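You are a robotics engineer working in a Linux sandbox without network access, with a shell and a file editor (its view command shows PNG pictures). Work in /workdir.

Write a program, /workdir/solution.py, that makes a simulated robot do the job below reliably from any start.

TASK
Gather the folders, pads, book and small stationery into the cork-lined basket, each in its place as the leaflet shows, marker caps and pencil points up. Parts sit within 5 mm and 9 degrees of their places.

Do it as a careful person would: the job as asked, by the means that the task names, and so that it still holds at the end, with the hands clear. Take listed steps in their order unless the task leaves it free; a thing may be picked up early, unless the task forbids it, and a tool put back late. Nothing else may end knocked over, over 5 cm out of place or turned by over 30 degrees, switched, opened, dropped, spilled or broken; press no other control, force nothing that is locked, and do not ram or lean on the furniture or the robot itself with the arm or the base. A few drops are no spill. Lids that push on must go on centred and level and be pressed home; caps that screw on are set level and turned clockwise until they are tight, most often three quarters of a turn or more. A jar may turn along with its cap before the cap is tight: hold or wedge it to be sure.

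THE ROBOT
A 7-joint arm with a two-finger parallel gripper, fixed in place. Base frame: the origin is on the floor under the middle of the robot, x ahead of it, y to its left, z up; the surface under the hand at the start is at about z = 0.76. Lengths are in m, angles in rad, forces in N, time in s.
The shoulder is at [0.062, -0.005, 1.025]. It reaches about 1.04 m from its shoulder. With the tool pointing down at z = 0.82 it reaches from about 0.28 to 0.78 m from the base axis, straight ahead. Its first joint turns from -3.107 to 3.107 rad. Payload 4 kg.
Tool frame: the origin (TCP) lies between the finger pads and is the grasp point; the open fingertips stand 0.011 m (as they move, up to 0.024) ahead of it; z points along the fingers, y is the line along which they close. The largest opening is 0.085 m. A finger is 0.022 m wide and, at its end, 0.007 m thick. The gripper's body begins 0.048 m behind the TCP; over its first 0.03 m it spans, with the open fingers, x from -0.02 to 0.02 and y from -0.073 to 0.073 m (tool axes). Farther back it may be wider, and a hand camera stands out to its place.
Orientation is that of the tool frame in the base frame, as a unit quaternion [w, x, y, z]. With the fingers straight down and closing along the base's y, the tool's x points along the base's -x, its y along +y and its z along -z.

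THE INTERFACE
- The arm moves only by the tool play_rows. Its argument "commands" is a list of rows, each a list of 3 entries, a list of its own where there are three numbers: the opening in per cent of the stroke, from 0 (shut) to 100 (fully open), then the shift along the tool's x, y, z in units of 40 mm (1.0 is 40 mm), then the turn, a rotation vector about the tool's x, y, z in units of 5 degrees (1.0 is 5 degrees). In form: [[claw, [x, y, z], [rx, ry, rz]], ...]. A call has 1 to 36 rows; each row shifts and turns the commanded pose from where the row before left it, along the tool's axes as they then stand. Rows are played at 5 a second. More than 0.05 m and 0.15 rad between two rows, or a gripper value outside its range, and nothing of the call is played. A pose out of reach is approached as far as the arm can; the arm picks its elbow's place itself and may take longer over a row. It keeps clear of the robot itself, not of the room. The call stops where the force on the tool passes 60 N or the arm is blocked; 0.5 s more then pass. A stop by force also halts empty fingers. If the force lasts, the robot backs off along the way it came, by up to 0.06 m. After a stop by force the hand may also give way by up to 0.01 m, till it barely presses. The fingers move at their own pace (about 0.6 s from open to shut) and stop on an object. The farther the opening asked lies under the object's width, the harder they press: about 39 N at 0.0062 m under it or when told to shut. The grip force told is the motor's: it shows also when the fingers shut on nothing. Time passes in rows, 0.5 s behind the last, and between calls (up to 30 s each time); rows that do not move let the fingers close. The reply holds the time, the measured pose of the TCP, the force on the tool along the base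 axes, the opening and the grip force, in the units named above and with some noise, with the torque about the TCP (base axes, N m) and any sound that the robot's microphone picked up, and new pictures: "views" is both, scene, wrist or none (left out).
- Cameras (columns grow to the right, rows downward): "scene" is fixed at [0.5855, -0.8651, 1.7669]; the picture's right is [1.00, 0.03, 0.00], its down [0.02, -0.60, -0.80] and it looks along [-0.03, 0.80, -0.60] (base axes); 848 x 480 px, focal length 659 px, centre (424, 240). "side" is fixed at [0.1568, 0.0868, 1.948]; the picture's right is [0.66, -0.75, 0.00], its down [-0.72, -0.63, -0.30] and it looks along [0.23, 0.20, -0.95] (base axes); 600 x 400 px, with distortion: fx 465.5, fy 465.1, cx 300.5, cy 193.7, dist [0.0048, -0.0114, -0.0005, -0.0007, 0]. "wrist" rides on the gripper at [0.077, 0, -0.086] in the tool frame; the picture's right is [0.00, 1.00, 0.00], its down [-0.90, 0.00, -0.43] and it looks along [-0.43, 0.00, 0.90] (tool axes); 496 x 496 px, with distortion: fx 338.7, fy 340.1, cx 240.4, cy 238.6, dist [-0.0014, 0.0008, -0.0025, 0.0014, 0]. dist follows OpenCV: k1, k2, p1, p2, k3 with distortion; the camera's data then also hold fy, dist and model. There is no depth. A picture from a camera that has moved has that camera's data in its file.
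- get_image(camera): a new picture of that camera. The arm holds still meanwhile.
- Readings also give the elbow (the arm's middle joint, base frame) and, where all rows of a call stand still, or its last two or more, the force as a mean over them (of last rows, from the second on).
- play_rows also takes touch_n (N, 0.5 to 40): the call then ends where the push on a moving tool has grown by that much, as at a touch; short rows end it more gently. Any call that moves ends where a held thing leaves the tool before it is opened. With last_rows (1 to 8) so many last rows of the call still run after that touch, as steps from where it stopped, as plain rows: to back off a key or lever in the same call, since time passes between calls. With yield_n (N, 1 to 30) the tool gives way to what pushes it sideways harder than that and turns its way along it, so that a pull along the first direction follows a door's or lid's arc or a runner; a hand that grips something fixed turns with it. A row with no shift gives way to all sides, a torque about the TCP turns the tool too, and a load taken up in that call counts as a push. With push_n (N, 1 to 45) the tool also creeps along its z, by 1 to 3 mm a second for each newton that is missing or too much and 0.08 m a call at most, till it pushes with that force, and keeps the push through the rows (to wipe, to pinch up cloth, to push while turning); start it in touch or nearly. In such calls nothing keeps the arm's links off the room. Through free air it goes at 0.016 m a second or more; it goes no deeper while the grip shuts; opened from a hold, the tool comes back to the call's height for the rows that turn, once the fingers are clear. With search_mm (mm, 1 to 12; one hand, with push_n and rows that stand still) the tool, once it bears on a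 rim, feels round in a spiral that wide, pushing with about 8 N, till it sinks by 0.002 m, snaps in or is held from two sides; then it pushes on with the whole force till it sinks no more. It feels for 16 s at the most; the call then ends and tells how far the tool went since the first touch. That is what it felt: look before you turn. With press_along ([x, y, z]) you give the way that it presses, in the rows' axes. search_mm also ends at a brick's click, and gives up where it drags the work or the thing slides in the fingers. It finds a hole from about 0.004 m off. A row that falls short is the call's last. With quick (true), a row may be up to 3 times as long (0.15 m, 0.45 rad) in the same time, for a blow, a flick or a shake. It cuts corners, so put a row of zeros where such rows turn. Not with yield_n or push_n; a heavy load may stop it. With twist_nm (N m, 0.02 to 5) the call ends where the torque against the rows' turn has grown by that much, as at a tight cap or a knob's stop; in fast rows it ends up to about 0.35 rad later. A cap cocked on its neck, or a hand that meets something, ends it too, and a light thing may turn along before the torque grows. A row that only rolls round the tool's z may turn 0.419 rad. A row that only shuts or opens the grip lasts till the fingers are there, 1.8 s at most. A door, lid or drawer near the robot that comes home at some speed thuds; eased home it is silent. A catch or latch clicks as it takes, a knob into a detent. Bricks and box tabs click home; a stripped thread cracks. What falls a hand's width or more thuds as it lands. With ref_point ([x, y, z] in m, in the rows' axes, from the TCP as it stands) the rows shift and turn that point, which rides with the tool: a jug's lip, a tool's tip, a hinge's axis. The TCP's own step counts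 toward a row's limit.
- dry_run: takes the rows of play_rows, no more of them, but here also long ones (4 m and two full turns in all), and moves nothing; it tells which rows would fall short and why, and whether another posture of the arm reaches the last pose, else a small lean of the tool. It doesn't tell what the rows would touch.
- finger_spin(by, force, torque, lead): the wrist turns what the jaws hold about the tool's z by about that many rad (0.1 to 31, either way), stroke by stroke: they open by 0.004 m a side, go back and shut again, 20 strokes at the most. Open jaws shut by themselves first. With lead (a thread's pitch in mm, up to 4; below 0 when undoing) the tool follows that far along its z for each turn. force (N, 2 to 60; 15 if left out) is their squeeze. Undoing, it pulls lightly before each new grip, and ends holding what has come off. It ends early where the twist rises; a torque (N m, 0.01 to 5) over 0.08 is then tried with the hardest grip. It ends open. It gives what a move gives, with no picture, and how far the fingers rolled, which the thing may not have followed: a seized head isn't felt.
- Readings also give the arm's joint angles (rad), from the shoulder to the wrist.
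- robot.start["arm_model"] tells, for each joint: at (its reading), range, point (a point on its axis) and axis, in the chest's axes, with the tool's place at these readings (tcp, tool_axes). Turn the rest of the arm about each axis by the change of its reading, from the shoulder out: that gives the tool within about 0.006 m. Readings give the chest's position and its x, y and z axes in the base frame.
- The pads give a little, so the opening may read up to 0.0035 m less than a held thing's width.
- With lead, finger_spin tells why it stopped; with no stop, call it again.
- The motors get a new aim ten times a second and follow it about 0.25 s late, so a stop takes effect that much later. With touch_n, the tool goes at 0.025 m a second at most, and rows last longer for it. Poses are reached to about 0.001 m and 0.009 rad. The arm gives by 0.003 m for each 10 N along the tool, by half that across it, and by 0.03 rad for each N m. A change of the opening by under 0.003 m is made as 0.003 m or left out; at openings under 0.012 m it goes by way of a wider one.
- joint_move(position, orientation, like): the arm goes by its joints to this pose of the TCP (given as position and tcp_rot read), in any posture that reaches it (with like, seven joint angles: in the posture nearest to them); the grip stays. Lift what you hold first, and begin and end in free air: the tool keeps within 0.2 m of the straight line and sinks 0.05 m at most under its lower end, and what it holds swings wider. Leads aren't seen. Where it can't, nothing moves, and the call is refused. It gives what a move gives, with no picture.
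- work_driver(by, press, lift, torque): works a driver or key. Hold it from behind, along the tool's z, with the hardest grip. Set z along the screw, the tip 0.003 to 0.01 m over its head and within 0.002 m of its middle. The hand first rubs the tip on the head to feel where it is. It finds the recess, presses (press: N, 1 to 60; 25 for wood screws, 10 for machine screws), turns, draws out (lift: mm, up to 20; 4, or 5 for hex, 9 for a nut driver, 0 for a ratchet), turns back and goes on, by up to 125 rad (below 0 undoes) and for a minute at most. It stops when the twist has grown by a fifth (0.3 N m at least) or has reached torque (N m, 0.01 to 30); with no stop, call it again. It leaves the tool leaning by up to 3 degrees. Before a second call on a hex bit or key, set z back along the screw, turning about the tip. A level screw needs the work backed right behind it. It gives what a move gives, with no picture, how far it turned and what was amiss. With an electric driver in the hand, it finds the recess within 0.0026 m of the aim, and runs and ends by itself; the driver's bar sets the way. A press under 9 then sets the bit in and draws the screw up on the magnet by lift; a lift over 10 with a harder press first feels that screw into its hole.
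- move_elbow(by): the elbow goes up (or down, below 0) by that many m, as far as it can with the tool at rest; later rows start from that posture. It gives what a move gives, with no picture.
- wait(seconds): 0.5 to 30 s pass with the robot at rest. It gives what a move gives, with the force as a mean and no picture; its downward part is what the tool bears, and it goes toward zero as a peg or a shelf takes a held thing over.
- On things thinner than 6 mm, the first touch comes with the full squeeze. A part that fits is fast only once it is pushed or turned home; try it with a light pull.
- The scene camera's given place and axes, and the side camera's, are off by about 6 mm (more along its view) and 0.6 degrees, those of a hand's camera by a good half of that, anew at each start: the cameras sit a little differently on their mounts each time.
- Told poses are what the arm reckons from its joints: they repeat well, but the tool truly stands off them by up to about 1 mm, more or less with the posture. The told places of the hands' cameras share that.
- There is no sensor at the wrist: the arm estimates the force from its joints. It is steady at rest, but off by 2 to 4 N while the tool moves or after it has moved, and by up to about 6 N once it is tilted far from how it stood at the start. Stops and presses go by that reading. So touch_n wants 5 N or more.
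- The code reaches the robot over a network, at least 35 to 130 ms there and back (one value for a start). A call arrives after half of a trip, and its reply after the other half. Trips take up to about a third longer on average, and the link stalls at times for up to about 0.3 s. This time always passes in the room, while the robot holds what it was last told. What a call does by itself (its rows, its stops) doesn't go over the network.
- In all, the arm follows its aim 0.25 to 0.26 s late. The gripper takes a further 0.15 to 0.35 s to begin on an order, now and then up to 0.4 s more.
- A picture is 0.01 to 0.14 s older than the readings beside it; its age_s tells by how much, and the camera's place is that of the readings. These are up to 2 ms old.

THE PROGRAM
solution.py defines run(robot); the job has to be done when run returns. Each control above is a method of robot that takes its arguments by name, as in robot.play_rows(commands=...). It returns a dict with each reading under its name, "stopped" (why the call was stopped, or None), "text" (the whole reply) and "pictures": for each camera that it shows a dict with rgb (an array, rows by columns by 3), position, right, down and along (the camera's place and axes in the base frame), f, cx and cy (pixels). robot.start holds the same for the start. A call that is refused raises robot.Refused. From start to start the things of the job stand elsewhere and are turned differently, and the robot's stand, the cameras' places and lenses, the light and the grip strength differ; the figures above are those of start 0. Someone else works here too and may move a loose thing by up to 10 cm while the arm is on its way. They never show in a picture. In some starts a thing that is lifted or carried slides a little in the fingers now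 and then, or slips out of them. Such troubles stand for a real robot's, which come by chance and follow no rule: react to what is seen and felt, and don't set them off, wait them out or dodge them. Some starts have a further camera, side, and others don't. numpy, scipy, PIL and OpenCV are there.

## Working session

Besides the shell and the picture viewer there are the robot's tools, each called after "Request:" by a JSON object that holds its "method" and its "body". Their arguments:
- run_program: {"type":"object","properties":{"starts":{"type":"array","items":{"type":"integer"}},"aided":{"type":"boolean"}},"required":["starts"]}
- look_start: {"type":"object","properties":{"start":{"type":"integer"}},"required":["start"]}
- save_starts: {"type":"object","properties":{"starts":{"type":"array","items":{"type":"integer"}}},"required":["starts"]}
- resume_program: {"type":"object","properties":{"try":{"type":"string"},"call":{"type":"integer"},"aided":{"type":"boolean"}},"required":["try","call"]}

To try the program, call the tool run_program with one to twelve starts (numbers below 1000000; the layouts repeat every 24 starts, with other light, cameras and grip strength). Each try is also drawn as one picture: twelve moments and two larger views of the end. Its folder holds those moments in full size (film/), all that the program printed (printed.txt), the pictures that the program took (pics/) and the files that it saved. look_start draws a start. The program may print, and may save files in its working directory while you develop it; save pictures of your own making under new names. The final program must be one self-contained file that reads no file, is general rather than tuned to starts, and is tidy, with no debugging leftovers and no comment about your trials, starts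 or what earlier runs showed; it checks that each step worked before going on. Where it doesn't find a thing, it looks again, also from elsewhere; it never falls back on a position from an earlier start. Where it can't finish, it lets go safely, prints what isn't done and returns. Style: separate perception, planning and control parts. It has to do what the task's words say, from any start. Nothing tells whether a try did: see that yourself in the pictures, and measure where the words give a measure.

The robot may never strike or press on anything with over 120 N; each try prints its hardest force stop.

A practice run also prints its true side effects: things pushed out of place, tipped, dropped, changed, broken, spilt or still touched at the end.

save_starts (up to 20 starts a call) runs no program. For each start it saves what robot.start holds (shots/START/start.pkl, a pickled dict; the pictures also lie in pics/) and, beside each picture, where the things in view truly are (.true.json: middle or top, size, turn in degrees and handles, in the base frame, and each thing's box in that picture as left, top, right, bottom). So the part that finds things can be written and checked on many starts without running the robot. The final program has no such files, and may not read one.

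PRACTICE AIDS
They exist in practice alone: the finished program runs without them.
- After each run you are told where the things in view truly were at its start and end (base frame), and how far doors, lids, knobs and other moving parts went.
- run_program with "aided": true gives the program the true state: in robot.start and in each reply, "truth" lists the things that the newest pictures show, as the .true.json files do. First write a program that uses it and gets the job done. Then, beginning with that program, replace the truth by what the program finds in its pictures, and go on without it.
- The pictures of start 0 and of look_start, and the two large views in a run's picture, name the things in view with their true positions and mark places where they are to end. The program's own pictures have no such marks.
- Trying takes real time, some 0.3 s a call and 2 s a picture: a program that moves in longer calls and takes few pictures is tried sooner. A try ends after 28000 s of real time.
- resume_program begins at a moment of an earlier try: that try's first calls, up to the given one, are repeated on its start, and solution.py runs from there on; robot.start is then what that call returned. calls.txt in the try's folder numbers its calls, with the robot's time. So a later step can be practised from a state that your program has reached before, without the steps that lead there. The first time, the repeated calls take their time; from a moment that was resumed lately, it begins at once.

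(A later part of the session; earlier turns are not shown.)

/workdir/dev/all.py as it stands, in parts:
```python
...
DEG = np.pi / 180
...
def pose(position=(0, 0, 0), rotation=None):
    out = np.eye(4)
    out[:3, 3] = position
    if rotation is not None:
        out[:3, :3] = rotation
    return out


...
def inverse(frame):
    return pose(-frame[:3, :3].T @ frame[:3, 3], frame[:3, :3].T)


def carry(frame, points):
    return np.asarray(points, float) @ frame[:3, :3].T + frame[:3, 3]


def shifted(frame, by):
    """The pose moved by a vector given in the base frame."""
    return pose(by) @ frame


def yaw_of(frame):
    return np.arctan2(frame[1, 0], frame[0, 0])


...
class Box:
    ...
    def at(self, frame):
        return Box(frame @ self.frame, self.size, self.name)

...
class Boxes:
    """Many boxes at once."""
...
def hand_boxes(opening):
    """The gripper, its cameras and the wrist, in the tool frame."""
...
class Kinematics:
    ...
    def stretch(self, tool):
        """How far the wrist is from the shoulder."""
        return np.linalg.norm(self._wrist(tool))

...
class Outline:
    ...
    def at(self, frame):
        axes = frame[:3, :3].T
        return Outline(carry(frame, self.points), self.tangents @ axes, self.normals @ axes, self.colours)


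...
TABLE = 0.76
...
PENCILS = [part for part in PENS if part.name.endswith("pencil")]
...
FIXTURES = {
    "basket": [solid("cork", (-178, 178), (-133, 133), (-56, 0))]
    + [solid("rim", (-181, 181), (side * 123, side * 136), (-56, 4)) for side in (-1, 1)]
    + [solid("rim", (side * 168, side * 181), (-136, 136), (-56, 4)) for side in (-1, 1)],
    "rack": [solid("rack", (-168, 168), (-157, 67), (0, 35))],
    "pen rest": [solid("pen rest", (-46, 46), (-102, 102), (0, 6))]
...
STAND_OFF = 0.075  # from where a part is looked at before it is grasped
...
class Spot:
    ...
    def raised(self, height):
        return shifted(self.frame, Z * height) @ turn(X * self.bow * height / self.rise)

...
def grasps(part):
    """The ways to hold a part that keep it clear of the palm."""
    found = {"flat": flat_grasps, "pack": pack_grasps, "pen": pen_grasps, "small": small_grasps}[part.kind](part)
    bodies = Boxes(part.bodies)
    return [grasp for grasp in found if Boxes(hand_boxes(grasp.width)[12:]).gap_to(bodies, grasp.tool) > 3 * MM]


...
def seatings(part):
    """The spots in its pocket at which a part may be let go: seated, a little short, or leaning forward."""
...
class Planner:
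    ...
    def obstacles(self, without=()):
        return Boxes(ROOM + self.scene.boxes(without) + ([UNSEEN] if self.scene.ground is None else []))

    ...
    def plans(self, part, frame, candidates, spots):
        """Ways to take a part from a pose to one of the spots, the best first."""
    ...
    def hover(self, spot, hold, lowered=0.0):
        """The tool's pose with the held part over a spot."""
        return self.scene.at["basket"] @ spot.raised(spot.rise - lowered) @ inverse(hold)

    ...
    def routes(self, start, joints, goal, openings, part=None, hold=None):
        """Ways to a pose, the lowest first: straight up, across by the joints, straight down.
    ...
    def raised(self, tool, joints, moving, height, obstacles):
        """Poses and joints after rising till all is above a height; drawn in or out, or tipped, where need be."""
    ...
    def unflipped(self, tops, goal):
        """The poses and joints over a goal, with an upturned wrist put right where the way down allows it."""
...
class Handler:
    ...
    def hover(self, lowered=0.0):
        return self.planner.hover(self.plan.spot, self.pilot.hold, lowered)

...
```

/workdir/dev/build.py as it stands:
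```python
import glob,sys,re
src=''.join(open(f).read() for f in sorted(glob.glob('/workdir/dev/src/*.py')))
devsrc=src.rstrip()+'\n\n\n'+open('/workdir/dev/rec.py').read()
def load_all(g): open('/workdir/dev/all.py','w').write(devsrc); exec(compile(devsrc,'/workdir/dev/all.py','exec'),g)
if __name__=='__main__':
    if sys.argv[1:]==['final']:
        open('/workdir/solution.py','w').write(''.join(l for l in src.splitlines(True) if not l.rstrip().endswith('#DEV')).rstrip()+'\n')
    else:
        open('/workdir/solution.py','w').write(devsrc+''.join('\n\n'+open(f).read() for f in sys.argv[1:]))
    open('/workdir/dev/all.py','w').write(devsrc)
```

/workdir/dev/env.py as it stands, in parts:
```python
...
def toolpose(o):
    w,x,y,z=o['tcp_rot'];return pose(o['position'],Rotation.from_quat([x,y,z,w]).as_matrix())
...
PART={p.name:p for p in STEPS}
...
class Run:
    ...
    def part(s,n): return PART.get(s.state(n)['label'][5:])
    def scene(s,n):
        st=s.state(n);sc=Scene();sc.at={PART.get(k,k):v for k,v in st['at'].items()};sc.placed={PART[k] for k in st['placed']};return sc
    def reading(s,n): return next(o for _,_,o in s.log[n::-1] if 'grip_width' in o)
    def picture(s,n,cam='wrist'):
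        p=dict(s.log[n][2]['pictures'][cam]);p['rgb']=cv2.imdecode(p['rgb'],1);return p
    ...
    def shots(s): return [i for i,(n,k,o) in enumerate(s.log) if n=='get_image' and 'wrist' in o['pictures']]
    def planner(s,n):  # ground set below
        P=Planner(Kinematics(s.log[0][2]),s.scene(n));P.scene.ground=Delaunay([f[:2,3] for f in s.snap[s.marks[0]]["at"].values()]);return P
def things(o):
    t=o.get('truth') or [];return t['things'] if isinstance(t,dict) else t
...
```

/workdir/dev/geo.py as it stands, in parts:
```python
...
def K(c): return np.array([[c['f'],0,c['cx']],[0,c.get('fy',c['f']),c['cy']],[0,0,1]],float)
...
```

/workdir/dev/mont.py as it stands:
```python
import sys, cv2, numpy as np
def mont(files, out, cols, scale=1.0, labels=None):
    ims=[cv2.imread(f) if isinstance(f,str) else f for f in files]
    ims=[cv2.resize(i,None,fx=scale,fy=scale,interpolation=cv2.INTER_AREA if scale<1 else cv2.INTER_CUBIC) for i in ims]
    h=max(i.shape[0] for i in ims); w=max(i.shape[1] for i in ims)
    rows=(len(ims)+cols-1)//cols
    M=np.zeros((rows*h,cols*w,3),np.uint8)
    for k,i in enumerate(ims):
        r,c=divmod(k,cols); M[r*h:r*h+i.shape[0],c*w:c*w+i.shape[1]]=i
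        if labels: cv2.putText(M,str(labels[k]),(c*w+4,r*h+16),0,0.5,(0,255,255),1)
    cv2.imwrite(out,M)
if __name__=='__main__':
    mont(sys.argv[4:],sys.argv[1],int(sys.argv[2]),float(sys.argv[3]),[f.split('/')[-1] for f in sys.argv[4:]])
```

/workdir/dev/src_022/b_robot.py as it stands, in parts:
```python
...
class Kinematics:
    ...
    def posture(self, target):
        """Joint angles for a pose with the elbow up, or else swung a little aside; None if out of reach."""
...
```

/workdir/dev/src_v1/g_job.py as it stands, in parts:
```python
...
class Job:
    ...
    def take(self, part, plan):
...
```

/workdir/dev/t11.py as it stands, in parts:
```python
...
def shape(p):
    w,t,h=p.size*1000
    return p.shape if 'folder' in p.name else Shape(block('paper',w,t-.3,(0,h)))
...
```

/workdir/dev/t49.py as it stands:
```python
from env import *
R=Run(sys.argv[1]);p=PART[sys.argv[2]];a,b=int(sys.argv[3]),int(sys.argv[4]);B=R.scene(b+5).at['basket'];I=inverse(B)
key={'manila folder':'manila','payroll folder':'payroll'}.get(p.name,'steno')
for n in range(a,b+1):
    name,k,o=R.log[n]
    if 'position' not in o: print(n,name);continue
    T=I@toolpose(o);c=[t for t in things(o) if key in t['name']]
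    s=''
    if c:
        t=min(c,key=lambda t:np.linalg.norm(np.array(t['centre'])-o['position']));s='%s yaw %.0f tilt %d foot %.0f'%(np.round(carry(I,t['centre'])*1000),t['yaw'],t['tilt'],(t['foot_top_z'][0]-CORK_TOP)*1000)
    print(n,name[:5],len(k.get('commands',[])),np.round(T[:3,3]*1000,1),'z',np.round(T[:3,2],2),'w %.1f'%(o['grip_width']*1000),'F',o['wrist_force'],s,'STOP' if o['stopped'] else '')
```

View /workdir/runs/024_start19/film.png

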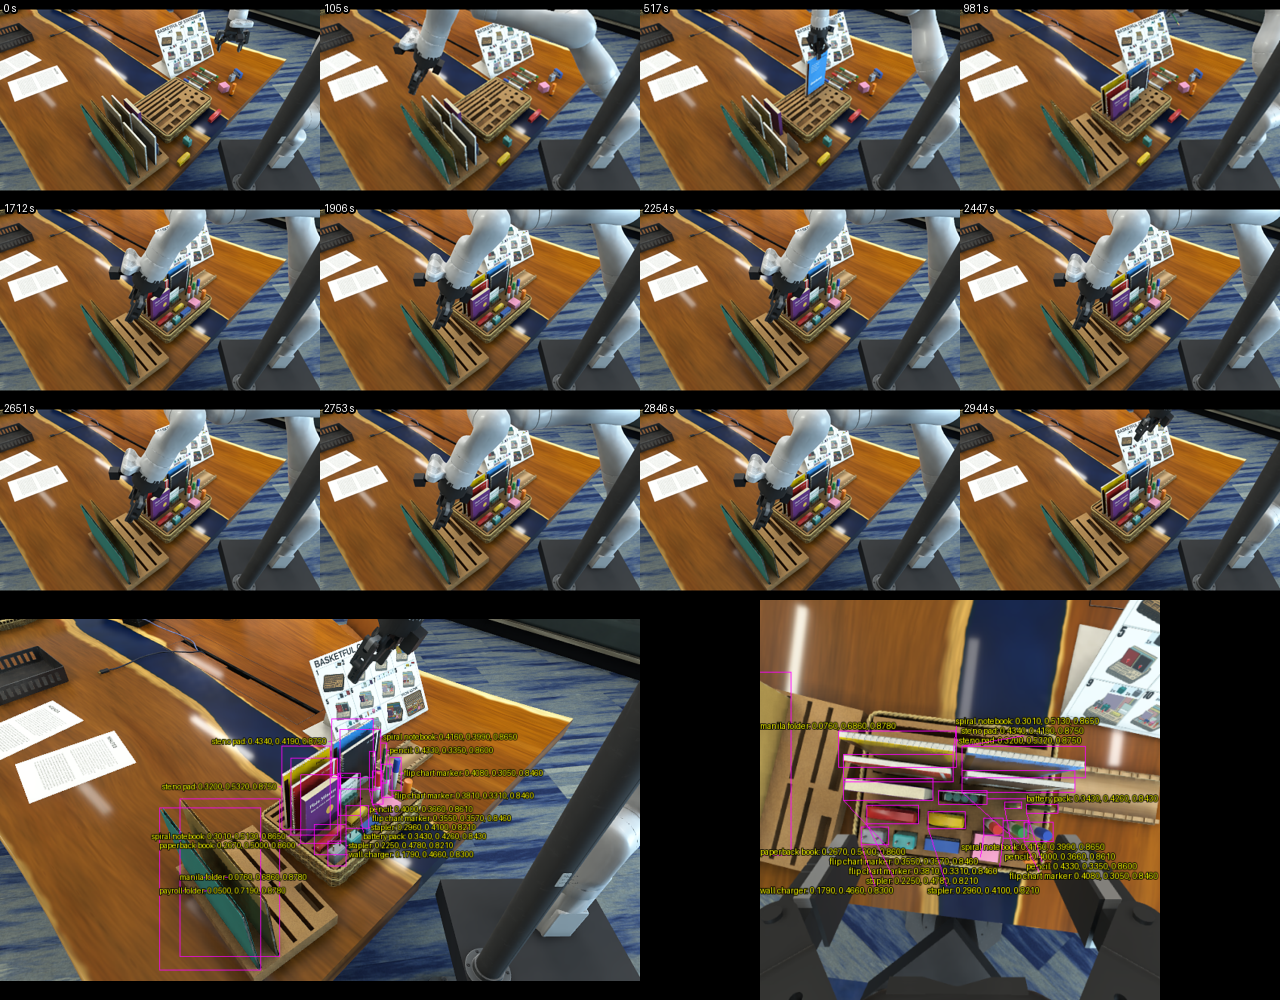

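```bash
cd /workdir && sed -n 1,153p dev/src/b_robot.py; cd dev; cat > t60.py <<'EOF'
from env import *
R=Run('024_start19');P=R.planner(28);sc=P.scene;K=P.kinematics
for name in ('manila folder','payroll folder'):
    p=PART[name];frame=sc.at[p];ob=P.obstacles(without=[p])
    t=time.time();n=0
    for plan in itertools.islice(P.plans(p,frame,grasps(p),seatings(p)),6):
        g=frame@plan.take.tool;lifted,hold=shifted(g,Z*plan.take.lift),inverse(plan.grasp.tool)
        rd=R.reading(27);tool=toolpose(rd);j=np.array(rd['joint angles'])
        there=any(P.routes(tool,j,g@pose(-Z*STAND_OFF),(0.085,plan.grasp.wide)))
        onward=any(P.routes(lifted,None,P.hover(plan.spot,hold),(plan.grasp.width,)*2,p,hold))
        print(name,round(plan.cost,1),g[:3,3],there,onward,K.posture(g),round(time.time()-t,1))
EOF
python3 t60.py
```

```text
# ======================================================================================
# The robot's shape and kinematics
# ======================================================================================

FULL_OPENING = 0.0853
CAMERA_MOUNT = pose((0.077, 0, -0.086), rot(Y * -25.46 * DEG) @ rot(Z * 90 * DEG))
TOOL_DOWN = np.diag([1.0, -1.0, -1.0])  # fingers down, the camera towards +x
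MAST = [
    Box.spanning((-0.092, -0.028), (0.128, 0.192), (0.7, 1.55), "mast"),
    Box.spanning((-0.13, 0.04), (0.06, 0.26), (1.52, 1.72), "head"),
]


def fingertip(opening):
    """How far the fingertips stand ahead of the TCP; they swing on links."""
    return np.sqrt(0.0575**2 - (opening / 2 - 0.0057) ** 2) - 0.033


def hand_boxes(opening):
    """The gripper, its cameras and the wrist, in the tool frame."""
    tip, half = fingertip(opening), opening / 2
    swing = np.arcsin(0.037 / 0.0575) - np.arcsin((half - 0.0057) / 0.0575) - 0.12
    boxes = []
    for side in (-1, 1):
        knuckle = np.array([0, side * (half + 0.0255), tip - 0.051])
        crank = np.array([0, side * (0.0306 + 0.0317 * np.cos(swing)), -0.0835 + 0.0317 * np.sin(swing)])
        root = np.array([0, side * (half + 0.0075), tip - 0.0445])
        boxes += [
            Box.spanning((-0.011, 0.011), (side * half, side * (half + 0.0075)), (tip - 0.038, tip), "pad"),
            Box.bar((0, side * (half + 0.005), tip - 0.024), root + Y * side * 0.002, 0.022, 0.01, "finger"),
            Box.bar((0, side * (half + 0.009), tip - 0.031), knuckle, 0.027, 0.011, "finger"),
            Box.bar(knuckle, crank, 0.027, 0.013, "finger"),
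            Box.bar((0, side * 0.0306, -0.0835), crank, 0.02, 0.014, "finger"),
            Box.bar((0, side * 0.0132, -0.0775), root, 0.039, 0.012, "finger"),
        ]
    return boxes + [
        Box.spanning((-0.031, 0.031), (-0.0425, 0.0425), (-0.11, -0.0635), "palm"),
        Box.spanning((-0.058, -0.03), (-0.021, 0.021), (-0.125, -0.075), "plug"),
        Box.spanning((0.062, 0.105), (-0.016, 0.016), (-0.122, -0.079), "camera"),
        Box.spanning((0.03, 0.07), (-0.008, 0.008), (-0.135, -0.098), "camera"),
        Box.spanning((0.03, 0.084), (-0.05, 0.05), (-0.175, -0.136), "camera"),
        Box.spanning((-0.04, 0.04), (-0.04, 0.04), (-0.22, -0.1), "wrist"),
        Box.spanning((-0.05, 0.05), (-0.05, 0.05), (-0.355, -0.22), "wrist"),
    ]


class Kinematics:
    """The arm as turns about its joints' axes."""

    LIMIT_MARGIN = 0.06
    LINK_RADIUS = 0.055
    MAST_MARGIN = 0.03
    STRAIGHTEST_ELBOW = 0.2
    UPTURNED_WRIST = 1.9  # the robot finds no way by its joints to postures with the fifth one farther round
    HAND_LENGTH = 0.31

    def __init__(self, start):
        model = start["arm_model"]
        chest = pose(start["chest position"], np.array(start["chest axes"]).T)
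        self.zero = np.array(model["at"])
        self.axes = unit(model["axis"]) @ chest[:3, :3].T
        self.points = carry(chest, model["point"])
        self.tool = chest @ pose(model["tcp"], Rotation.from_matrix(np.array(model["tool_axes"]).T).as_matrix())
        self.low, self.high = (np.array(model["range"]) + [self.LIMIT_MARGIN, -self.LIMIT_MARGIN]).T
        self.low[3] = self.STRAIGHTEST_ELBOW
        self.shoulder = self.points[1]
        self.mast = Boxes(MAST)

    def chain(self, joints):
        """The tool's pose, and a point on each joint's axis with that axis."""
        rotation, shift = np.eye(3), np.zeros(3)
        points, axes = np.empty((7, 3)), np.empty((7, 3))
        for k, change in enumerate(joints - self.zero):
            points[k], axes[k] = rotation @ self.points[k] + shift, rotation @ self.axes[k]
            rotation = rotation @ rot(self.axes[k] * change)
            shift = points[k] - rotation @ self.points[k]
        return pose(shift, rotation) @ self.tool, points, axes

    def forward(self, joints):
        return self.chain(joints)[0]

    def _wrist(self, tool):
        return tool[:3, 3] - self.HAND_LENGTH * tool[:3, 2] - self.shoulder

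    def stretch(self, tool):
        """How far the wrist is from the shoulder."""
        return np.linalg.norm(self._wrist(tool))

    def posture(self, target):
        """Joint angles for a pose with the elbow up, or else swung a little aside; None if out of reach."""
        if not 0.2 < self.stretch(target) < 0.74:
            return None
        found = []
        for swivel in (0, 0.45, -0.45, 0.9, -0.9):
            joints = self._converge(target, self._first_guess(target, swivel), held=[2])
            if joints is not None:
                joints[6] = wrap(joints[6])
                found.append((self.strain(joints), tuple(joints)))
                if min(found)[0] < 0.5:
                    break
        return np.array(min(found)[1]) if found and np.isfinite(min(found)[0]) else None

    def strain(self, joints):
        """A cost that grows towards the joints' limits, the robot's mast, a low elbow and a straight wrist."""
        room = np.minimum(joints - self.low, self.high - joints) / 0.25
        room = np.r_[room, (self.clearance(joints, self.mast) - self.MAST_MARGIN) / 0.02]
        if room.min() < 0:
            return np.inf
        return np.sum(np.maximum(0, 1 - room)) * 3 + abs(joints[2]) + max(0, 1 - abs(joints[5]) / 0.2)

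    def solve(self, target, seed):
        """Joint angles for a pose, with the least change from the seed, as rows give them; None if out of reach."""
        joints = self._converge(target, np.array(seed, float))
        return joints if joints is not None and np.isfinite(self.strain(joints)) else None

    def _converge(self, target, joints, held=()):
        for _ in range(40):
            tool, points, axes = self.chain(joints)
            spin = cv2.Rodrigues(target[:3, :3] @ tool[:3, :3].T)[0].ravel()
            error = np.r_[target[:3, 3] - tool[:3, 3], 0.3 * spin]
            if np.abs(error).max() < 2e-4:
                return joints
            jacobian = np.vstack([np.cross(axes, tool[:3, 3] - points).T, 0.3 * axes.T])
            jacobian[:, list(held)] = 0
            step = jacobian.T @ np.linalg.solve(jacobian @ jacobian.T + 1e-4 * np.eye(6), error)
            joints = joints + step * min(1, 0.5 / np.abs(step).max())
        return None

    def _first_guess(self, target, swivel):
        """Puts the wrist in its place, then turns its three joints, the first of them as little as can be."""
        wrist = self._wrist(target)
        joints = np.array([np.arctan2(wrist[1], wrist[0]), 0.4, swivel, 1.5, 0, 0, 0])
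        for _ in range(8):
            _, points, axes = self.chain(joints)
            jacobian = np.cross(axes, points[5] - points).T[:, [0, 1, 3]]
            step = np.linalg.lstsq(jacobian, self.shoulder + wrist - points[5], rcond=1e-3)[0]
            joints[[0, 1, 3]] += np.clip(step, -0.5, 0.5)
        tool, _, axes = self.chain(joints)
        frame = np.array([np.cross(axes[5], axes[4]), axes[5], axes[4]]).T
        change = frame.T @ target[:3, :3] @ tool[:3, :3].T @ frame
        first, bend, last = Rotation.from_matrix(change).as_euler("ZYZ")
        if abs(first) > np.pi / 2:
            first, bend, last = wrap(first + np.pi), -bend, wrap(last + np.pi)
        joints[4:] = first, bend, last * np.sign(axes[6] @ axes[4])
        return joints

    def clearance(self, joints, obstacles):
        """The gap between obstacles and the links from the upper arm's last third to the wrist."""
        shoulder, elbow, wrist = self.chain(joints)[1][[1, 3, 5]]
        links = np.vstack([np.linspace((shoulder + 2 * elbow) / 3, elbow, 4), np.linspace(elbow, wrist, 8)])
        return obstacles.distances(links).min() - self.LINK_RADIUS


manila folder 6.4 [0.0705 0.6851 0.9895] True False [ 1.5454  0.8977 -0.45    0.7622  0.6856  1.438  -1.2044] 7.9
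manila folder 6.4 [0.0696 0.6846 0.9954] True False [ 1.437   0.9823 -0.9     0.739   1.058   1.5777 -1.3071] 8.6
manila folder 6.6 [0.069  0.6839 0.9886] True False [ 1.4326  0.9405 -0.9     0.9646  1.214   1.4817 -1.5011] 9.6
manila folder 8.0 [0.0705 0.6851 0.9895] True False [ 1.5453  0.8978 -0.45    0.7619  0.6856  1.4381  1.9374] 13.4
manila folder 8.1 [0.0696 0.6846 0.9954] True False [ 1.4371  0.9824 -0.9     0.7388  1.058   1.5778  1.8347] 14.2
manila folder 8.3 [0.069  0.6839 0.9886] True False [ 1.4326  0.9405 -0.9     0.9644  1.214   1.4818  1.6407] 15.6
payroll folder 7.0 [0.043  0.7168 0.9886] True False [ 1.5437  1.033  -0.9     0.7312  1.261   1.5498 -1.4154] 3.7
payroll folder 8.7 [0.043  0.7168 0.9886] True False [ 1.5437  1.033  -0.9     0.731   1.261   1.5498  1.7264] 5.0
payroll folder 9.2 [0.0743 0.7416 0.9886] True False [ 1.539   1.0841 -0.9     0.5891  1.2828  1.5497 -1.2964] 6.3
payroll folder 9.5 [0.0417 0.716  0.9942] True False [ 1.5491  1.0282 -0.9     0.72    1.2585  1.5595 -1.4073] 7.0
payroll folder 9.8 [0.0416 0.7157 0.9874] True False [ 1.5478  1.0116 -0.9     0.925   1.4308  1.5121 -1.6049] 8.2
payroll folder 10.7 [0.073  0.7405 0.9874] True False [ 1.5226  1.0486 -0.9     0.8282  1.4484  1.4871 -1.5099] 9.8
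```

```bash
cd /workdir/dev; cat > t61.py <<'EOF'
from env import *
R=Run('024_start19');P=R.planner(28);sc=P.scene;K=P.kinematics
print({k if isinstance(k,str) else k.name:(v[:2,3].round(3),round(yaw_of(v)/DEG)) for k,v in sc.at.items() if k in FIXTURES})
for name in ('manila folder','payroll folder'):
    p=PART[name];frame=sc.at[p];ob=P.obstacles(without=[p])
    for plan in itertools.islice(P.plans(p,frame,grasps(p),seatings(p)),2):
        g=frame@plan.take.tool;lifted,hold=shifted(g,Z*plan.take.lift),inverse(plan.grasp.tool)
        goal=P.hover(plan.spot,hold);j=K.posture(lifted);gj=K.posture(goal)
        mv=Boxes(hand_boxes(plan.grasp.width)+[b.at(hold) for b in p.bodies])
        print(name,'z',g[:3,2],'x',g[:3,0],j,gj,'stretch',K.stretch(lifted),K.stretch(goal))
        for h in TABLE+np.array([0.09,.18,.22,.245,.265,.3,.36]):
            a=list(itertools.islice(P.raised(lifted,j,mv,h,ob),2));b=list(itertools.islice(P.unflipped(P.raised(goal,gj,mv,h,ob),goal),2))
            print('  h',round(h-TABLE,3),len(a),len(b),[t[:3,3].round(2) for t,_ in a],[q.round(2) for _,q in a][:1])
EOF
python3 t61.py
```

```text
{'basket': (array([0.338, 0.437]), -45), 'rack': (array([0.076, 0.685]), 38), 'pen rest': (array([0.581, 0.247]), 45), 'leaflet': (array([0.734, 0.267]), -50)}
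manila folder z [ 0.2886  0.1864 -0.9391] x [0.7297 0.5922 0.3418] [ 1.4772  0.9695 -0.9     0.6065  1.0607  1.667  -1.2258] [ 1.1453  0.8497  0.      0.5901  0.3489  1.7763 -1.8795] stretch 0.7049521295874918 0.7086901523799782
  h 0.09 2 2 [array([0.03, 0.65, 1.07]), array([-0.01,  0.62,  1.07])] [array([ 1.53,  0.89, -0.91,  0.64,  1.04,  1.74, -1.28])]
  h 0.18 0 2 [] []
  h 0.22 0 2 [] []
  h 0.245 0 1 [] []
  h 0.265 0 0 [] []
  h 0.3 0 0 [] []
  h 0.36 0 0 [] []
manila folder z [ 0.2886  0.1864 -0.9391] x [0.7297 0.5922 0.3418] [ 1.4852  0.9676 -0.9     0.5864  1.0624  1.6811 -1.2152] [ 1.1495  0.8355  0.      0.6006  0.3514  1.7734 -1.8847] stretch 0.707132120952482 0.7075728775127428
  h 0.09 2 2 [array([0.03, 0.65, 1.08]), array([-0.01,  0.62,  1.08])] [array([ 1.54,  0.89, -0.91,  0.61,  1.04,  1.76, -1.27])]
  h 0.18 0 2 [] []
  h 0.22 0 2 [] []
  h 0.245 0 1 [] []
  h 0.265 0 0 [] []
  h 0.3 0 0 [] []
  h 0.36 0 0 [] []
payroll folder z [ 0.411   0.2864 -0.8655] x [0.6685 0.5508 0.4997] [ 1.586   1.0118 -0.9     0.5946  1.2563  1.6293 -1.3133] [ 1.3328  0.921   0.45    0.5461  0.1602  1.8542 -1.7753] stretch 0.7061957994010569 0.7145866418122638
  h 0.09 0 2 [] []
  h 0.18 0 2 [] []
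  h 0.22 0 2 [] []
  h 0.245 0 0 [] []
  h 0.265 0 0 [] []
  h 0.3 0 0 [] []
  h 0.36 0 0 [] []
payroll folder z [ 0.411   0.2864 -0.8655] x [-0.6685 -0.5508 -0.4997] [ 1.586   1.0119 -0.9     0.5943  1.2563  1.6294  1.8286] [1.3328 0.9209 0.45   0.5462 0.1602 1.8542 1.3664] stretch 0.7061957994010569 0.7145866418122638
  h 0.09 0 2 [] []
  h 0.18 0 2 [] []
  h 0.22 0 2 [] []
  h 0.245 0 0 [] []
  h 0.265 0 0 [] []
  h 0.3 0 0 [] []
  h 0.36 0 0 [] []
```

```bash
cd /workdir; for f in runs/0{09,10,11,12,13,14,15,16,17,18,22,24}_*/trace.txt; do awk -v f=$f '/====/{p=$3" "$4} /final False/{print f,p,$0}' $f; done 2>/dev/null | cut -c1-140 | head -20; sed -n 1,125p dev/src/c2_things.py; cd dev; python3 t49.py 024_start23 "battery pack" 211 227 | cut -c1-200
```

```text
runs/011_start1/trace.txt yellow stapler  499 plan cost 6.7 final False short -47.3 lean 0.0
runs/011_start1/trace.txt yellow stapler  506 plan cost 6.7 final False short -47.3 lean 0.0
runs/011_start11/trace.txt red stapler  398 plan cost 13.0 final False short -46.9 lean 0.0
runs/011_start11/trace.txt red stapler  405 plan cost 11.4 final False short -46.9 lean 0.0
runs/011_start3/trace.txt battery pack  220 plan cost 9.2 final False short -26.4 lean 0.1
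runs/011_start8/trace.txt payroll folder   55 plan cost 1.9 final False short -2.8 lean 2.1
runs/011_start8/trace.txt payroll folder   71 plan cost 1.9 final False short -2.8 lean 2.1
runs/011_start8/trace.txt payroll folder   86 plan cost 1.9 final False short -2.8 lean 2.1
runs/011_start8/trace.txt payroll folder  101 plan cost 1.9 final False short -2.8 lean 2.1
runs/011_start8/trace.txt payroll folder  116 plan cost 1.9 final False short -2.8 lean 2.1
runs/011_start8/trace.txt payroll folder  131 plan cost 1.9 final False short -2.8 lean 2.1
runs/011_start8/trace.txt payroll folder  652 plan cost 1.9 final False short -2.8 lean 2.1
runs/011_start8/trace.txt payroll folder  669 plan cost 1.9 final False short -2.8 lean 2.1
runs/012_start25/trace.txt yellow stapler  331 plan cost 9.9 final False short -47.2 lean 0.1
runs/012_start27/trace.txt battery pack  165 plan cost 8.0 final False short -28.7 lean 0.1
runs/014_start32/trace.txt yellow stapler  257 plan cost 29.8 final False short -45.5 lean 0.1
runs/014_start32/trace.txt yellow stapler  273 plan cost 19.1 final False short -45.5 lean 0.1
runs/014_start33/trace.txt teal charger  266 plan cost 15.9 final False short -43.0 lean 0.1
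runs/015_start49/trace.txt yellow stapler  331 plan cost 9.9 final False short -46.0 lean 0.1
runs/015_start51/trace.txt battery pack  171 plan cost 8.0 final False short -28.3 lean 0.1
# ======================================================================================
# The things of the job
# ======================================================================================

TABLE = 0.76
CORK_TOP = TABLE + 0.0565
CORK = np.array([0, 0, 332.1, 241.6]) * MM
PAPERS = np.array([297, 211]) * MM  # in a folder


@dataclass(eq=False)
class Part:
    """A thing that goes into the basket.

    Its frame has the origin under its foot, x along its width, y away from its front and z up, as it stands
    in the basket. The basket's frame lies in the middle of the cork's top: x to the right, y to the back.
    """

    name: str
    size: np.ndarray
    shape: Shape
    mouth: np.ndarray  # middle, then width and breadth, or diameter
    depth: float
    kind: str
    home: np.ndarray = None  # where it stands in the rack or lies on the pen rest
    turns: int = 1  # in how many turns about z it looks the same
    bodies: list = field(default_factory=list)

    def __post_init__(self):
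        self.size, self.mouth, self.depth = np.array(self.size) * MM, np.array(self.mouth) * MM, self.depth * MM
        self.bodies = self.bodies or [Box(pose(Z * self.size[2] / 2), self.size)]
        for body in self.bodies:
            body.name = self.name

    @property
    def seat(self):
        return pose((*self.mouth[:2], -self.depth))

    @property
    def middle(self):
        return Z * self.size[2] / 2

    @property
    def holder(self):
        return {"flat": "rack", "pack": "rack", "pen": "pen rest"}.get(self.kind)


def in_rack(x, y, lean=0.0):
    return pose(np.array([x, y, 5]) * MM, rot(X * -lean * DEG))


def on_rest(place, length, height):
    """Pens lie side by side along the rest's y, pointing along its x."""
    return pose(np.array([-length / 2, place, height]) * MM, rot(Y * 90 * DEG))


def folder(name, colour, v, y):
    shape = Shape(block(colour, 305, 6, (0, 225)))
    return Part(name, (305, 6, 225), shape, (0, v, 311.5, 9), 48.5, "flat", in_rack(0, y, 2))


def pad(name, colour, size, mouth, home, depth=48.5):
    width, thickness, height = size
    top = block("white", width, thickness, (height - 0.2, height))
    cover = block(colour, width, (-thickness / 2 - 0.1, -thickness / 2), (0, height - 0.1))
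    return Part(name, size, Shape(top, cover), mouth, depth, "flat", in_rack(*home))


def marker(colour, u, place):
    shape = Shape(rod(colour, (0, 12), (2.5, 15), (12, 16.2)), rod("white", (12, 16.2), (96.3, 16.2)),
                  rod(colour, (96.3, 16.4), (130, 16.4), (134, 15), (136, 12)))
    return Part(f"{colour} marker", (16, 16, 136), shape, (u, -45.8, 18.9), 38.5, "pen", on_rest(place, 136, 23), 0)


def pencil(name, u, place):
    shape = Shape(rod("eraser", (0, 5), (1, 6), (5, 6)), rod("glossy green", (18.3, 7), (156.5, 7)),
                  rod("wood", (156.5, 6.6), (170, 1.6)))
    return Part(name, (7.4, 7.4, 175), shape, (u, -7.8, 10.9), 43.5, "pen", on_rest(place, 175, 19), 0)


def stapler(colour, length, u, width):
    end = length / 2
    profile = [(-end, 11, 0), (-end, 11, 4), (end - 3, 11, 0), (end - 3, 11, 4), (1 - end, 8.2, 19.5),
               (-0.69 * end, 10.9, 22.5), (0.22 * end, 7.5, 28.5), (0.81 * end, 6.1, 29.8), (end - 0.5, 6.9, 24),
               (end - 7.3, 11, 23.5), (end, 6.2, 14.6)]
    shape = Shape(Piece(colour, [(x, side * y, z) for x, y, z in profile for side in (-1, 1)]))
    return Part(f"{colour} stapler", (length, 22, 29), shape, (u, -50.6, width, 26.3), 9.5, "small")


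def charger(colour, u):
    shape = Shape(block(colour, 37.8, 23.6, (0, 42.5), bevel=1.7))
    bodies = [Box.spanning((-0.019, 0.019), (-0.012, 0.012), (0, 0.042)),
              Box.spanning((-0.012, 0.012), (-0.002, 0.002), (0.042, 0.061))]
    return Part(f"{colour} charger", (38, 24, 42), shape, (u, -94.7, 42.1, 28.1), 14.5, "small", turns=2, bodies=bodies)


def battery_pack():
    shape = Shape(block("card", 75, (7.5, 8.3), (0, 110), bevel=0.3))
    bodies = [Box.spanning((-0.0375, 0.0375), (0.0075, 0.0085), (0, 0.11)),
              Box.spanning((-0.031, 0.031), (-0.0085, 0.0075), (0, 0.055))]
    return Part("battery pack", (75, 17, 110), shape, (12.1, -6.8, 79.8, 20.7), 28.5, "pack", in_rack(-90, -130),
                bodies=bodies)


def glue_stick():
    shape = Shape(rod("black", (0, 20.6), (11.4, 20.6)), rod("orange", (11.4, 21.3), (84.5, 21.3), (85.5, 19.3)))
    return Part("glue stick", (21, 21, 85.5), shape, (135.1, -91.8, 23.8), 28.5, "small", turns=0)


def cuboid(name, colour, size, mouth, turns):
    return Part(name, size, Shape(block(colour, size[0], size[1], (0, size[2]))), mouth, 14.5, "small", turns=turns)


STEPS = [  # in the leaflet's order
    folder("manila folder", "manila", 103.2, -4),
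    folder("payroll folder", "dull teal", 78.2, 38),
    pad("blue steno pad", "sky", (146, 8, 214), (80, 52.2, 151.6, 11.5), (-80, -87.5)),
    pad("yellow steno pad", "yellow", (146, 8, 214), (-80, 52.2, 151.6, 11.5), (80, -46)),
    pad("black notebook", "black", (142, 8, 195), (80, 25.2, 147.7, 11.6), (-80, -46)),
    pad("red notebook", "red", (142, 8, 195), (-80, 25.2, 147.7, 11.6), (79.3, -88.3)),
    battery_pack(),
    pad("book", "purple", (110, 16, 175), (-97.9, -6.8, 115.7, 19.7), (59.5, -129.7), 43.5),
    pencil("left pencil", 98.1, 40),
    pencil("right pencil", 138.1, -40),
    marker("red", 68.1, 0),
211 get_image
212 play_ 4 [-229.5  -41.1   45.6] z [-0.02  0.42 -0.91] w 31.2 F [1.3, -1.5, 0.4] [-77.  52.  58.] yaw -45 tilt 0 foot -48 
213 play_ 13 [-229.9  -26.6   14.9] z [-0.02  0.42 -0.91] w 31.2 F [1.6, -0.8, 2.3] [-77.  52.  58.] yaw -45 tilt 0 foot -48 
214 play_ 2 [-229.5  -26.7   15.1] z [-0.02  0.42 -0.91] w 17.3 F [1.3, -2.4, 3.5] [-77.  52.  58.] yaw -45 tilt 0 foot -48 
215 play_ 4 [-230.3  -26.6   15. ] z [-0.01  0.42 -0.91] w 16.8 F [0.0, -2.6, 3.4] [-77.  52.  58.] yaw -45 tilt 0 foot -48 
216 play_ 16 [-230.5  -25.5   58.8] z [-0.01  0.42 -0.91] w 16.8 F [0.5, -1.1, -0.3] [-77.  52.  58.] yaw -45 tilt 0 foot -48 
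217 play_ 12 [-229.7  -25.4  274.2] z [-0.01  0.42 -0.91] w 16.8 F [1.1, -2.2, -0.2] [-77.  52.  58.] yaw -45 tilt 0 foot -48 
218 joint 0 [ 64.8  94.5 284.4] z [ 0.29  0.24 -0.93] w 16.8 F [-0.4, 0.0, -1.8] [82. 51. 58.] yaw -45 tilt 0 foot -48 
219 joint 0 [374.3  10.2 272.5] z [ 0.41 -0.11 -0.91] w 16.8 F [-1.2, 0.7, -1.4] [82. 51. 58.] yaw -45 tilt 0 foot -48 
220 play_ 15 [436.9  87.5  19.3] z [ 0.41 -0.11 -0.91] w 16.8 F [-0.3, 1.3, -1.0] [82. 51. 58.] yaw -45 tilt 0 foot -48 
221 play_ 9 [437.1  87.3  10.3] z [ 0.4  -0.11 -0.91] w 16.8 F [-1.6, 1.9, 2.6] [82. 51. 58.] yaw -45 tilt 0 foot -48 
222 play_ 2 [437.4  88.1  10.2] z [ 0.41 -0.1  -0.91] w 22.5 F [-0.6, 1.9, 3.4] [82. 51. 58.] yaw -45 tilt 0 foot -48 
223 play_ 11 [414.5  93.7  57.6] z [ 0.4  -0.11 -0.91] w 22.5 F [0.4, 1.8, -0.9] [82. 51. 58.] yaw -45 tilt 0 foot -48 
224 play_ 6 [384.3  53.5  60.8] z [ 0.41 -0.11 -0.91] w 22.5 F [-0.5, 2.8, 0.6] [82. 51. 58.] yaw -45 tilt 0 foot -48 
225 joint 0 [441.   40.7  65.2] z [ 0.11  0.41 -0.91] w 22.5 F [-0.2, -1.2, -0.1] [82. 51. 58.] yaw -45 tilt 0 foot -48 
226 play_ 2 [441.1  40.9  64.8] z [ 0.11  0.41 -0.91] w 76.0 F [-0.1, -1.1, -0.1] [82. 51. 58.] yaw -45 tilt 0 foot -48 
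227 get_image
```

```bash
cd /workdir/dev; for f in ../runs/0{12,15,17,18,22}_*/trace.txt; do awk -v f=$f '/====/{p=$3" "$4} /final False/{print f,p}' $f; done | grep battery; cat > t62.py <<'EOF'
from env import *
R=Run('024_start23');ims=[]
for n in (227,228):
    o=R.log[n][2]['pictures'];cam=list(o)[0];im=cv2.imdecode(o[cam]['rgb'],1)[:,:,::-1];ims.append(im if cam=='wrist' else im[:, 200:696])
for n in range(220,236):
    for t in things(R.log[n][2]):
        if 'battery' in t['name']: print(n,R.log[n][0],t['centre'],t.get('tilt'),t['size'])
h=min(i.shape[0] for i in ims)
cv2.imwrite('/workdir/dev/o.png',np.hstack([i[:h] for i in ims]+[R.picture(232)['rgb'][:h,:,::-1] if 232 in R.shots() else ims[0][:h]]))
print([s for s in R.shots() if 225<s<245])
EOF
python3 t62.py
```

```text
../runs/012_start27/trace.txt battery pack
../runs/015_start51/trace.txt battery pack
../runs/017_start75/trace.txt battery pack
../runs/018_start99/trace.txt battery pack
../runs/022_start123/trace.txt battery packTraceback (most recent call last):
  File "/workdir/dev/t62.py", line 4, in <module>
    o=R.log[n][2]['pictures'];cam=list(o)[0];im=cv2.imdecode(o[cam]['rgb'],1)[:,:,::-1];ims.append(im if cam=='wrist' else im[:, 200:696])
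                                  ~~~~~~~^^^
IndexError: list index out of range
```

View /workdir/dev/o.png

```text
The path /workdir/dev/o.png does not exist. Please provide a valid path.
```

```bash
cd /workdir/dev; cat > t62.py <<'EOF'
from env import *
R=Run('024_start23')
for n in range(220,240):
    for t in things(R.log[n][2]):
        if 'battery' in t['name']: print(n,R.log[n][0],t['centre'],t.get('tilt'),t['size'])
sh=[s for s in R.shots() if 225<s<245];print(sh)
cv2.imwrite('/workdir/dev/o.png',np.hstack([np.ascontiguousarray(R.picture(s)['rgb'][:,:,::-1]) for s in sh[:3]]))
EOF
python3 t62.py | head -8
```

```text
220 play_rows [0.825, 0.072, 0.824] 0 [0.075, 0.017, 0.11]
221 play_rows [0.825, 0.071, 0.815] 0 [0.075, 0.017, 0.11]
222 play_rows [0.825, 0.071, 0.815] 0 [0.075, 0.017, 0.11]
223 play_rows [0.825, 0.071, 0.815] 0 [0.075, 0.017, 0.11]
224 play_rows [0.772, 0.034, 0.776] 82 [0.075, 0.017, 0.11]
225 joint_move [0.772, 0.034, 0.776] 82 [0.075, 0.017, 0.11]
226 play_rows [0.772, 0.034, 0.776] 82 [0.075, 0.017, 0.11]
227 get_image [0.772, 0.034, 0.776] 82 [0.075, 0.017, 0.11]
```

View /workdir/dev/o.png

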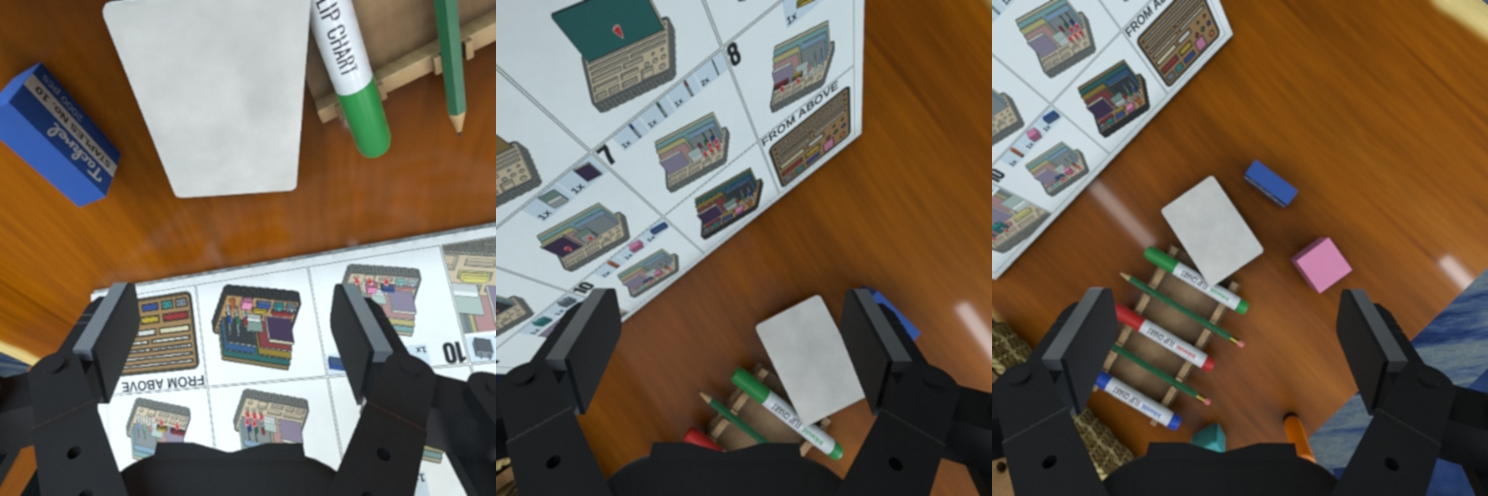

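```bash
cd /workdir/dev; cat > t63.py <<'EOF'
from env import *
# pencil offsets over a run: when they change
for d in sorted(sum([glob.glob(f'/workdir/runs/{a}*') for a in sys.argv[1:]],[]),key=lambda d:int(d.split('start')[1])):
    R=Run(d.split('/')[-1]);n=len(R.log)-1;B=R.scene(n+1).at['basket'];out=[]
    for p in PENCILS:
        g=carry(B@p.seat,Z*p.size[2]/2);last=None;ev=[]
        for i,(c,k,o) in enumerate(R.log):
            ts=[t for t in things(o) if t['name']=='pencil' and np.linalg.norm(np.array(t['centre'])-g)<.012]
            if not ts: continue
            e=(B[:3,:3].T@(ts[0]['centre']-g)*1000)[:2];pt=R.part(i)
            if last is None and R.reading(i)['grip_width']<0.011: continue
            if last is None or np.linalg.norm(e-last)>1.8:
                ev.append('%d%s(%.0f %.0f t%d)'%(i,'' if last is None else ':'+(pt.name[:7] if pt else 'rev'),*e,ts[0].get('tilt')));last=e
        out.append(' '.join(ev))
    print(d.split('/')[-1][4:],'L',out[0],'| R',out[1])
EOF
python3 t63.py 022 024 018 017 | cut -c1-260
```

```text
start19 L 282(5 -1 t4) 616:payroll(-2 2 t1) 617:payroll(-4 1 t2) | R 307(2 2 t0)
start22 L 256(-2 -0 t1) | R 279(-0 -1 t0)
start23 L 340(-5 3 t5) 688:battery(2 -1 t0) 691:battery(1 0 t0) | R 365(3 -1 t2) 390:red mar(1 1 t1)
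start53 L 226(4 -4 t5) 1992:staple (-1 1 t1) | R 251(2 -5 t3) 1321:pink cu(-0 -1 t1)
start55 L 343(1 -3 t3) 633:rev(-1 2 t1) 636:rev(-2 -4 t3) 649:rev(-0 1 t1) | R 378(-4 0 t3) 379:right p(-0 -1 t0)
start58 L 230(2 -1 t0) | R 253(1 -1 t0)
start72 L 246(2 -3 t3) 598:rev(-0 2 t1) 599:rev(0 -0 t0) | R 273(-1 -4 t2) 622:rev(1 2 t1) 623:rev(-0 -0 t0)
start73 L 337(-3 4 t4) 628:rev(0 -1 t0) 631:rev(-2 -3 t2) 693:rev(0 1 t1) 694:rev(-2 -3 t2) 709:rev(-1 0 t0) | R 360(4 0 t5) 651:rev(-4 1 t1) 652:rev(-2 0 t2) 654:rev(-6 -4 t5) 666:rev(0 2 t2) 692:rev(-1 -1 t0)
start74 L 329(1 0 t1) | R 355(0 -1 t1)
start75 L 416(-1 -5 t3) 417:left pe(2 -5 t5) 722:rev(-3 1 t1) 723:rev(-2 -0 t0) | R 443(-0 -2 t1) 444:right p(-1 -4 t2) 745:rev(-1 4 t4) 759:rev(-2 3 t3) 760:rev(-1 -4 t2) 774:rev(-2 -0 t0) 775:rev(4 -0 t3) 787:rev(3 3 t4) 788:rev(-4 3 t3) 806:rev(-1 -2 t0) 80
start76 L 292(3 -4 t4) 560:rev(-0 1 t1) | R 315(-0 0 t0)
start77 L 299(5 -3 t3) 300:left pe(4 -5 t5) 325:right p(6 -5 t5) 574:rev(-0 4 t3) | R 326(1 1 t0)
start77 L 272(-0 1 t0) | R 299(-0 1 t0)
start78 L 247(1 -1 t0) | R 288(-0 -0 t0)Traceback (most recent call last):
  File "/workdir/dev/t63.py", line 4, in <module>
    R=Run(d.split('/')[-1]);n=len(R.log)-1;B=R.scene(n+1).at['basket'];out=[]
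                                             ~~~~~~~^^^^^
  File "/workdir/dev/env.py", line 44, in scene
    st=s.state(n);sc=Scene();sc.at={PART.get(k,k):v for k,v in st['at'].items()};sc.placed={PART[k] for k in st['placed']};return sc
  File "/workdir/dev/env.py", line 41, in state
    def state(s,n): return s.snap[max([m for m in s.marks if m<n] or s.marks[:1])]
                                  ~~~^^^^^^^^^^^^^^^^^^^^^^^^^^^^^^^^^^^^^^^^^^^^
ValueError: max() iterable argument is empty
```

```bash
cd /workdir/dev; cat > t64.py <<'EOF'
from env import *
# pencil release: truth at the calls round it
for d in sorted(sum([glob.glob(f'/workdir/runs/{a}*') for a in sys.argv[1:]],[]),key=lambda d:int(d.split('start')[1])):
    R=Run(d.split('/')[-1]);n=len(R.log)-1
    if not R.marks: continue
    B=R.scene(n+1).at['basket']
    for p in PENCILS:
        g=carry(B@p.seat,Z*p.size[2]/2);rows=[]
        for i,(c,k,o) in enumerate(R.log):
            if R.part(i) is not p: continue
            ts=[t for t in things(o) if t['name']=='pencil' and np.linalg.norm(np.array(t['centre'])-g)<.012]
            if not ts or c!='play_rows': continue
            e=(B[:3,:3].T@(ts[0]['centre']-g)*1000);T=inverse(B@p.seat)@toolpose(o)
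            rows.append((o['grip_width'],'(%4.1f %4.1f %4.1f t%d)'%(*e,ts[0].get('tilt')),T,o['wrist_force']))
        k=next((j for j,r in enumerate(rows) if r[0]>0.011),None)
        if k: print(d.split('/')[-1][9:],p.name[0],' '.join(r[1] for r in rows[k-1:k+2]),'z',rows[k][2][:3,2].round(2),'h%.0f'%(rows[k][2][2,3]*1000),'w%.1f'%(rows[k][0]*1000))
EOF
python3 t64.py 022 024 | cut -c1-200
```

```text
19 l (-0.3  1.6  2.5 t1) ( 4.6 -0.6 -0.5 t4) ( 5.3  0.1 -0.5 t5) z [-0.7   0.69 -0.17] h111 w12.7
19 r ( 1.4  0.9  1.5 t1) ( 2.1  1.6  0.5 t0) ( 1.4  2.3 -0.5 t0) z [-0.95  0.25 -0.18] h111 w12.7
22 l (-0.2 -0.3  2.5 t0) (-2.2 -0.3  0.5 t1) (-1.2 -0.3 -0.5 t0) z [-0.84  0.48 -0.25] h114 w12.9
22 r ( 0.8 -1.3  0.5 t0) (-0.2 -1.3 -0.5 t0) (-0.2 -1.3 -0.5 t0) z [-0.85  0.49 -0.17] h111 w12.9
23 l ( 0.8  0.1  0.4 t0) (-4.8  2.9 -0.6 t5) (-4.8  2.9 -0.6 t5) z [-0.85  0.49 -0.18] h112 w12.7
23 r ( 0.4 -0.2  0.4 t1) ( 2.5 -0.9  0.4 t2) ( 2.5 -0.9  0.4 t2) z [-0.49  0.86 -0.17] h112 w12.7
77 l ( 0.7  1.8  0.5 t0) ( 4.6 -3.3 -0.5 t3) ( 3.6 -5.3 -0.5 t5) z [-0.26  0.96 -0.09] h110 w12.8
77 r ( 0.6  0.5  2.6 t0) ( 0.6  0.5 -0.4 t0) ( 0.6  0.5 -0.4 t0) z [-0.25  0.97  0.01] h110 w12.5
104 l (-1.5 -1.0  2.5 t0) (-0.8 -0.3 -0.5 t0) (-0.8 -0.3 -0.5 t0) z [-0.5   0.86 -0.09] h110 w12.8
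104 r (-0.5 -1.2  3.6 t1) (-1.2 -0.5 -0.4 t0) (-1.2 -0.5 -0.4 t0) z [-0.5   0.87  0.  ] h111 w12.8
105 l (-0.7  1.0  0.5 t0) (-1.4  1.7 -0.5 t0) (-0.7  1.0 -0.5 t0) z [-0.86  0.5  -0.09] h109 w12.7
105 r ( 1.0 -1.2  1.5 t1) (-1.1 -1.9  0.5 t2) ( 1.0  0.2 -0.5 t0) z [-0.86  0.51  0.  ] h108 w12.7
120 l ( 0.1 -0.3  1.5 t1) ( 2.9 -3.2 -0.5 t3) ( 2.9 -3.2 -0.5 t3) z [-0.49  0.86 -0.17] h111 w12.9
120 r ( 0.4 -1.2  5.4 t0) (-1.1  0.3  0.4 t1) (-0.4 -0.4 -0.6 t0) z [-0.25  0.97  0.  ] h112 w12.9
121 l ( 0.9  0.2  2.5 t0) ( 2.9  0.2  0.5 t1) ( 0.9  0.2 -0.5 t0) z [-0.84  0.48 -0.26] h113 w12.0
121 r ( 1.9 -0.7  1.5 t0) ( 0.9  0.3 -0.5 t0) ( 0.9  0.3 -0.5 t0) z [-0.85  0.49 -0.17] h111 w12.8
122 l ( 0.6 -0.9  0.5 t0) (-0.1 -4.4  0.5 t2) (-0.1 -4.4  0.5 t2) z [-0.49  0.86 -0.08] h111 w12.8
122 r (-0.5 -0.3  5.5 t0) (-0.5 -0.3 -0.5 t0) (-0.5 -0.3 -0.5 t0) z [-0.5   0.87  0.  ] h112 w12.8
123 l ( 0.6  1.3  0.5 t0) ( 0.6  1.3 -0.5 t0) ( 0.6  1.3 -0.5 t0) z [-0.5   0.86 -0.08] h110 w12.7
123 r ( 0.9  0.5  2.5 t0) (-1.9  3.3  0.5 t4) (-1.9  3.3  0.5 t4) z [-0.26  0.97 -0.  ] h110 w12.3
124 l (-0.5  1.0  1.5 t0) (-0.5  1.0  0.5 t0) (-0.5  1.0 -0.5 t0) z [-0.84  0.49 -0.25] h113 w12.5
124 r ( 0.5 -0.2  0.5 t0) (-3.5 -0.1  0.5 t2) (-3.5 -0.1  0.5 t2) z [-0.85  0.49 -0.17] h111 w12.9
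126 l ( 2.2 -0.6  0.5 t0) (-1.3  3.0  0.5 t3) (-1.3  3.0  0.5 t3) z [-0.7   0.7  -0.17] h111 w12.9
126 r ( 2.5 -0.1  0.5 t0) ( 2.5 -0.1 -0.5 t0) ( 2.5 -0.1 -0.5 t0) z [-0.7   0.71 -0.09] h110 w12.9
127 l ( 1.7 -1.5 -0.5 t0) ( 1.7  0.5  0.5 t1) ( 1.7 -0.5 -0.5 t0) z [-0.85  0.49 -0.17] h110 w12.8
127 r ( 1.7 -1.6  0.6 t0) ( 1.7 -1.6 -0.4 t0) ( 1.7 -1.6 -0.4 t0) z [-0.85  0.49 -0.18] h111 w12.8
130 l ( 1.1 -0.2 -0.4 t1) (-2.9 -0.2  0.6 t3) (-2.9 -0.2  0.6 t3) z [-0.85  0.49 -0.17] h111 w12.8
130 r ( 3.1 -0.3  0.6 t1) ( 3.1 -0.3 -0.4 t0) ( 3.1 -0.3 -0.4 t0) z [-0.85  0.49 -0.17] h111 w12.8
131 l ( 0.9 -1.9 -0.4 t0) (-1.1  2.1  0.6 t2) (-1.1  2.1  0.6 t2) z [-0.85  0.49 -0.17] h111 w12.8
131 r (-0.1  0.1  0.6 t0) (-1.1  1.1  0.6 t0) (-1.1  0.1 -0.4 t0) z [-0.93  0.25 -0.26] h113 w12.8
```

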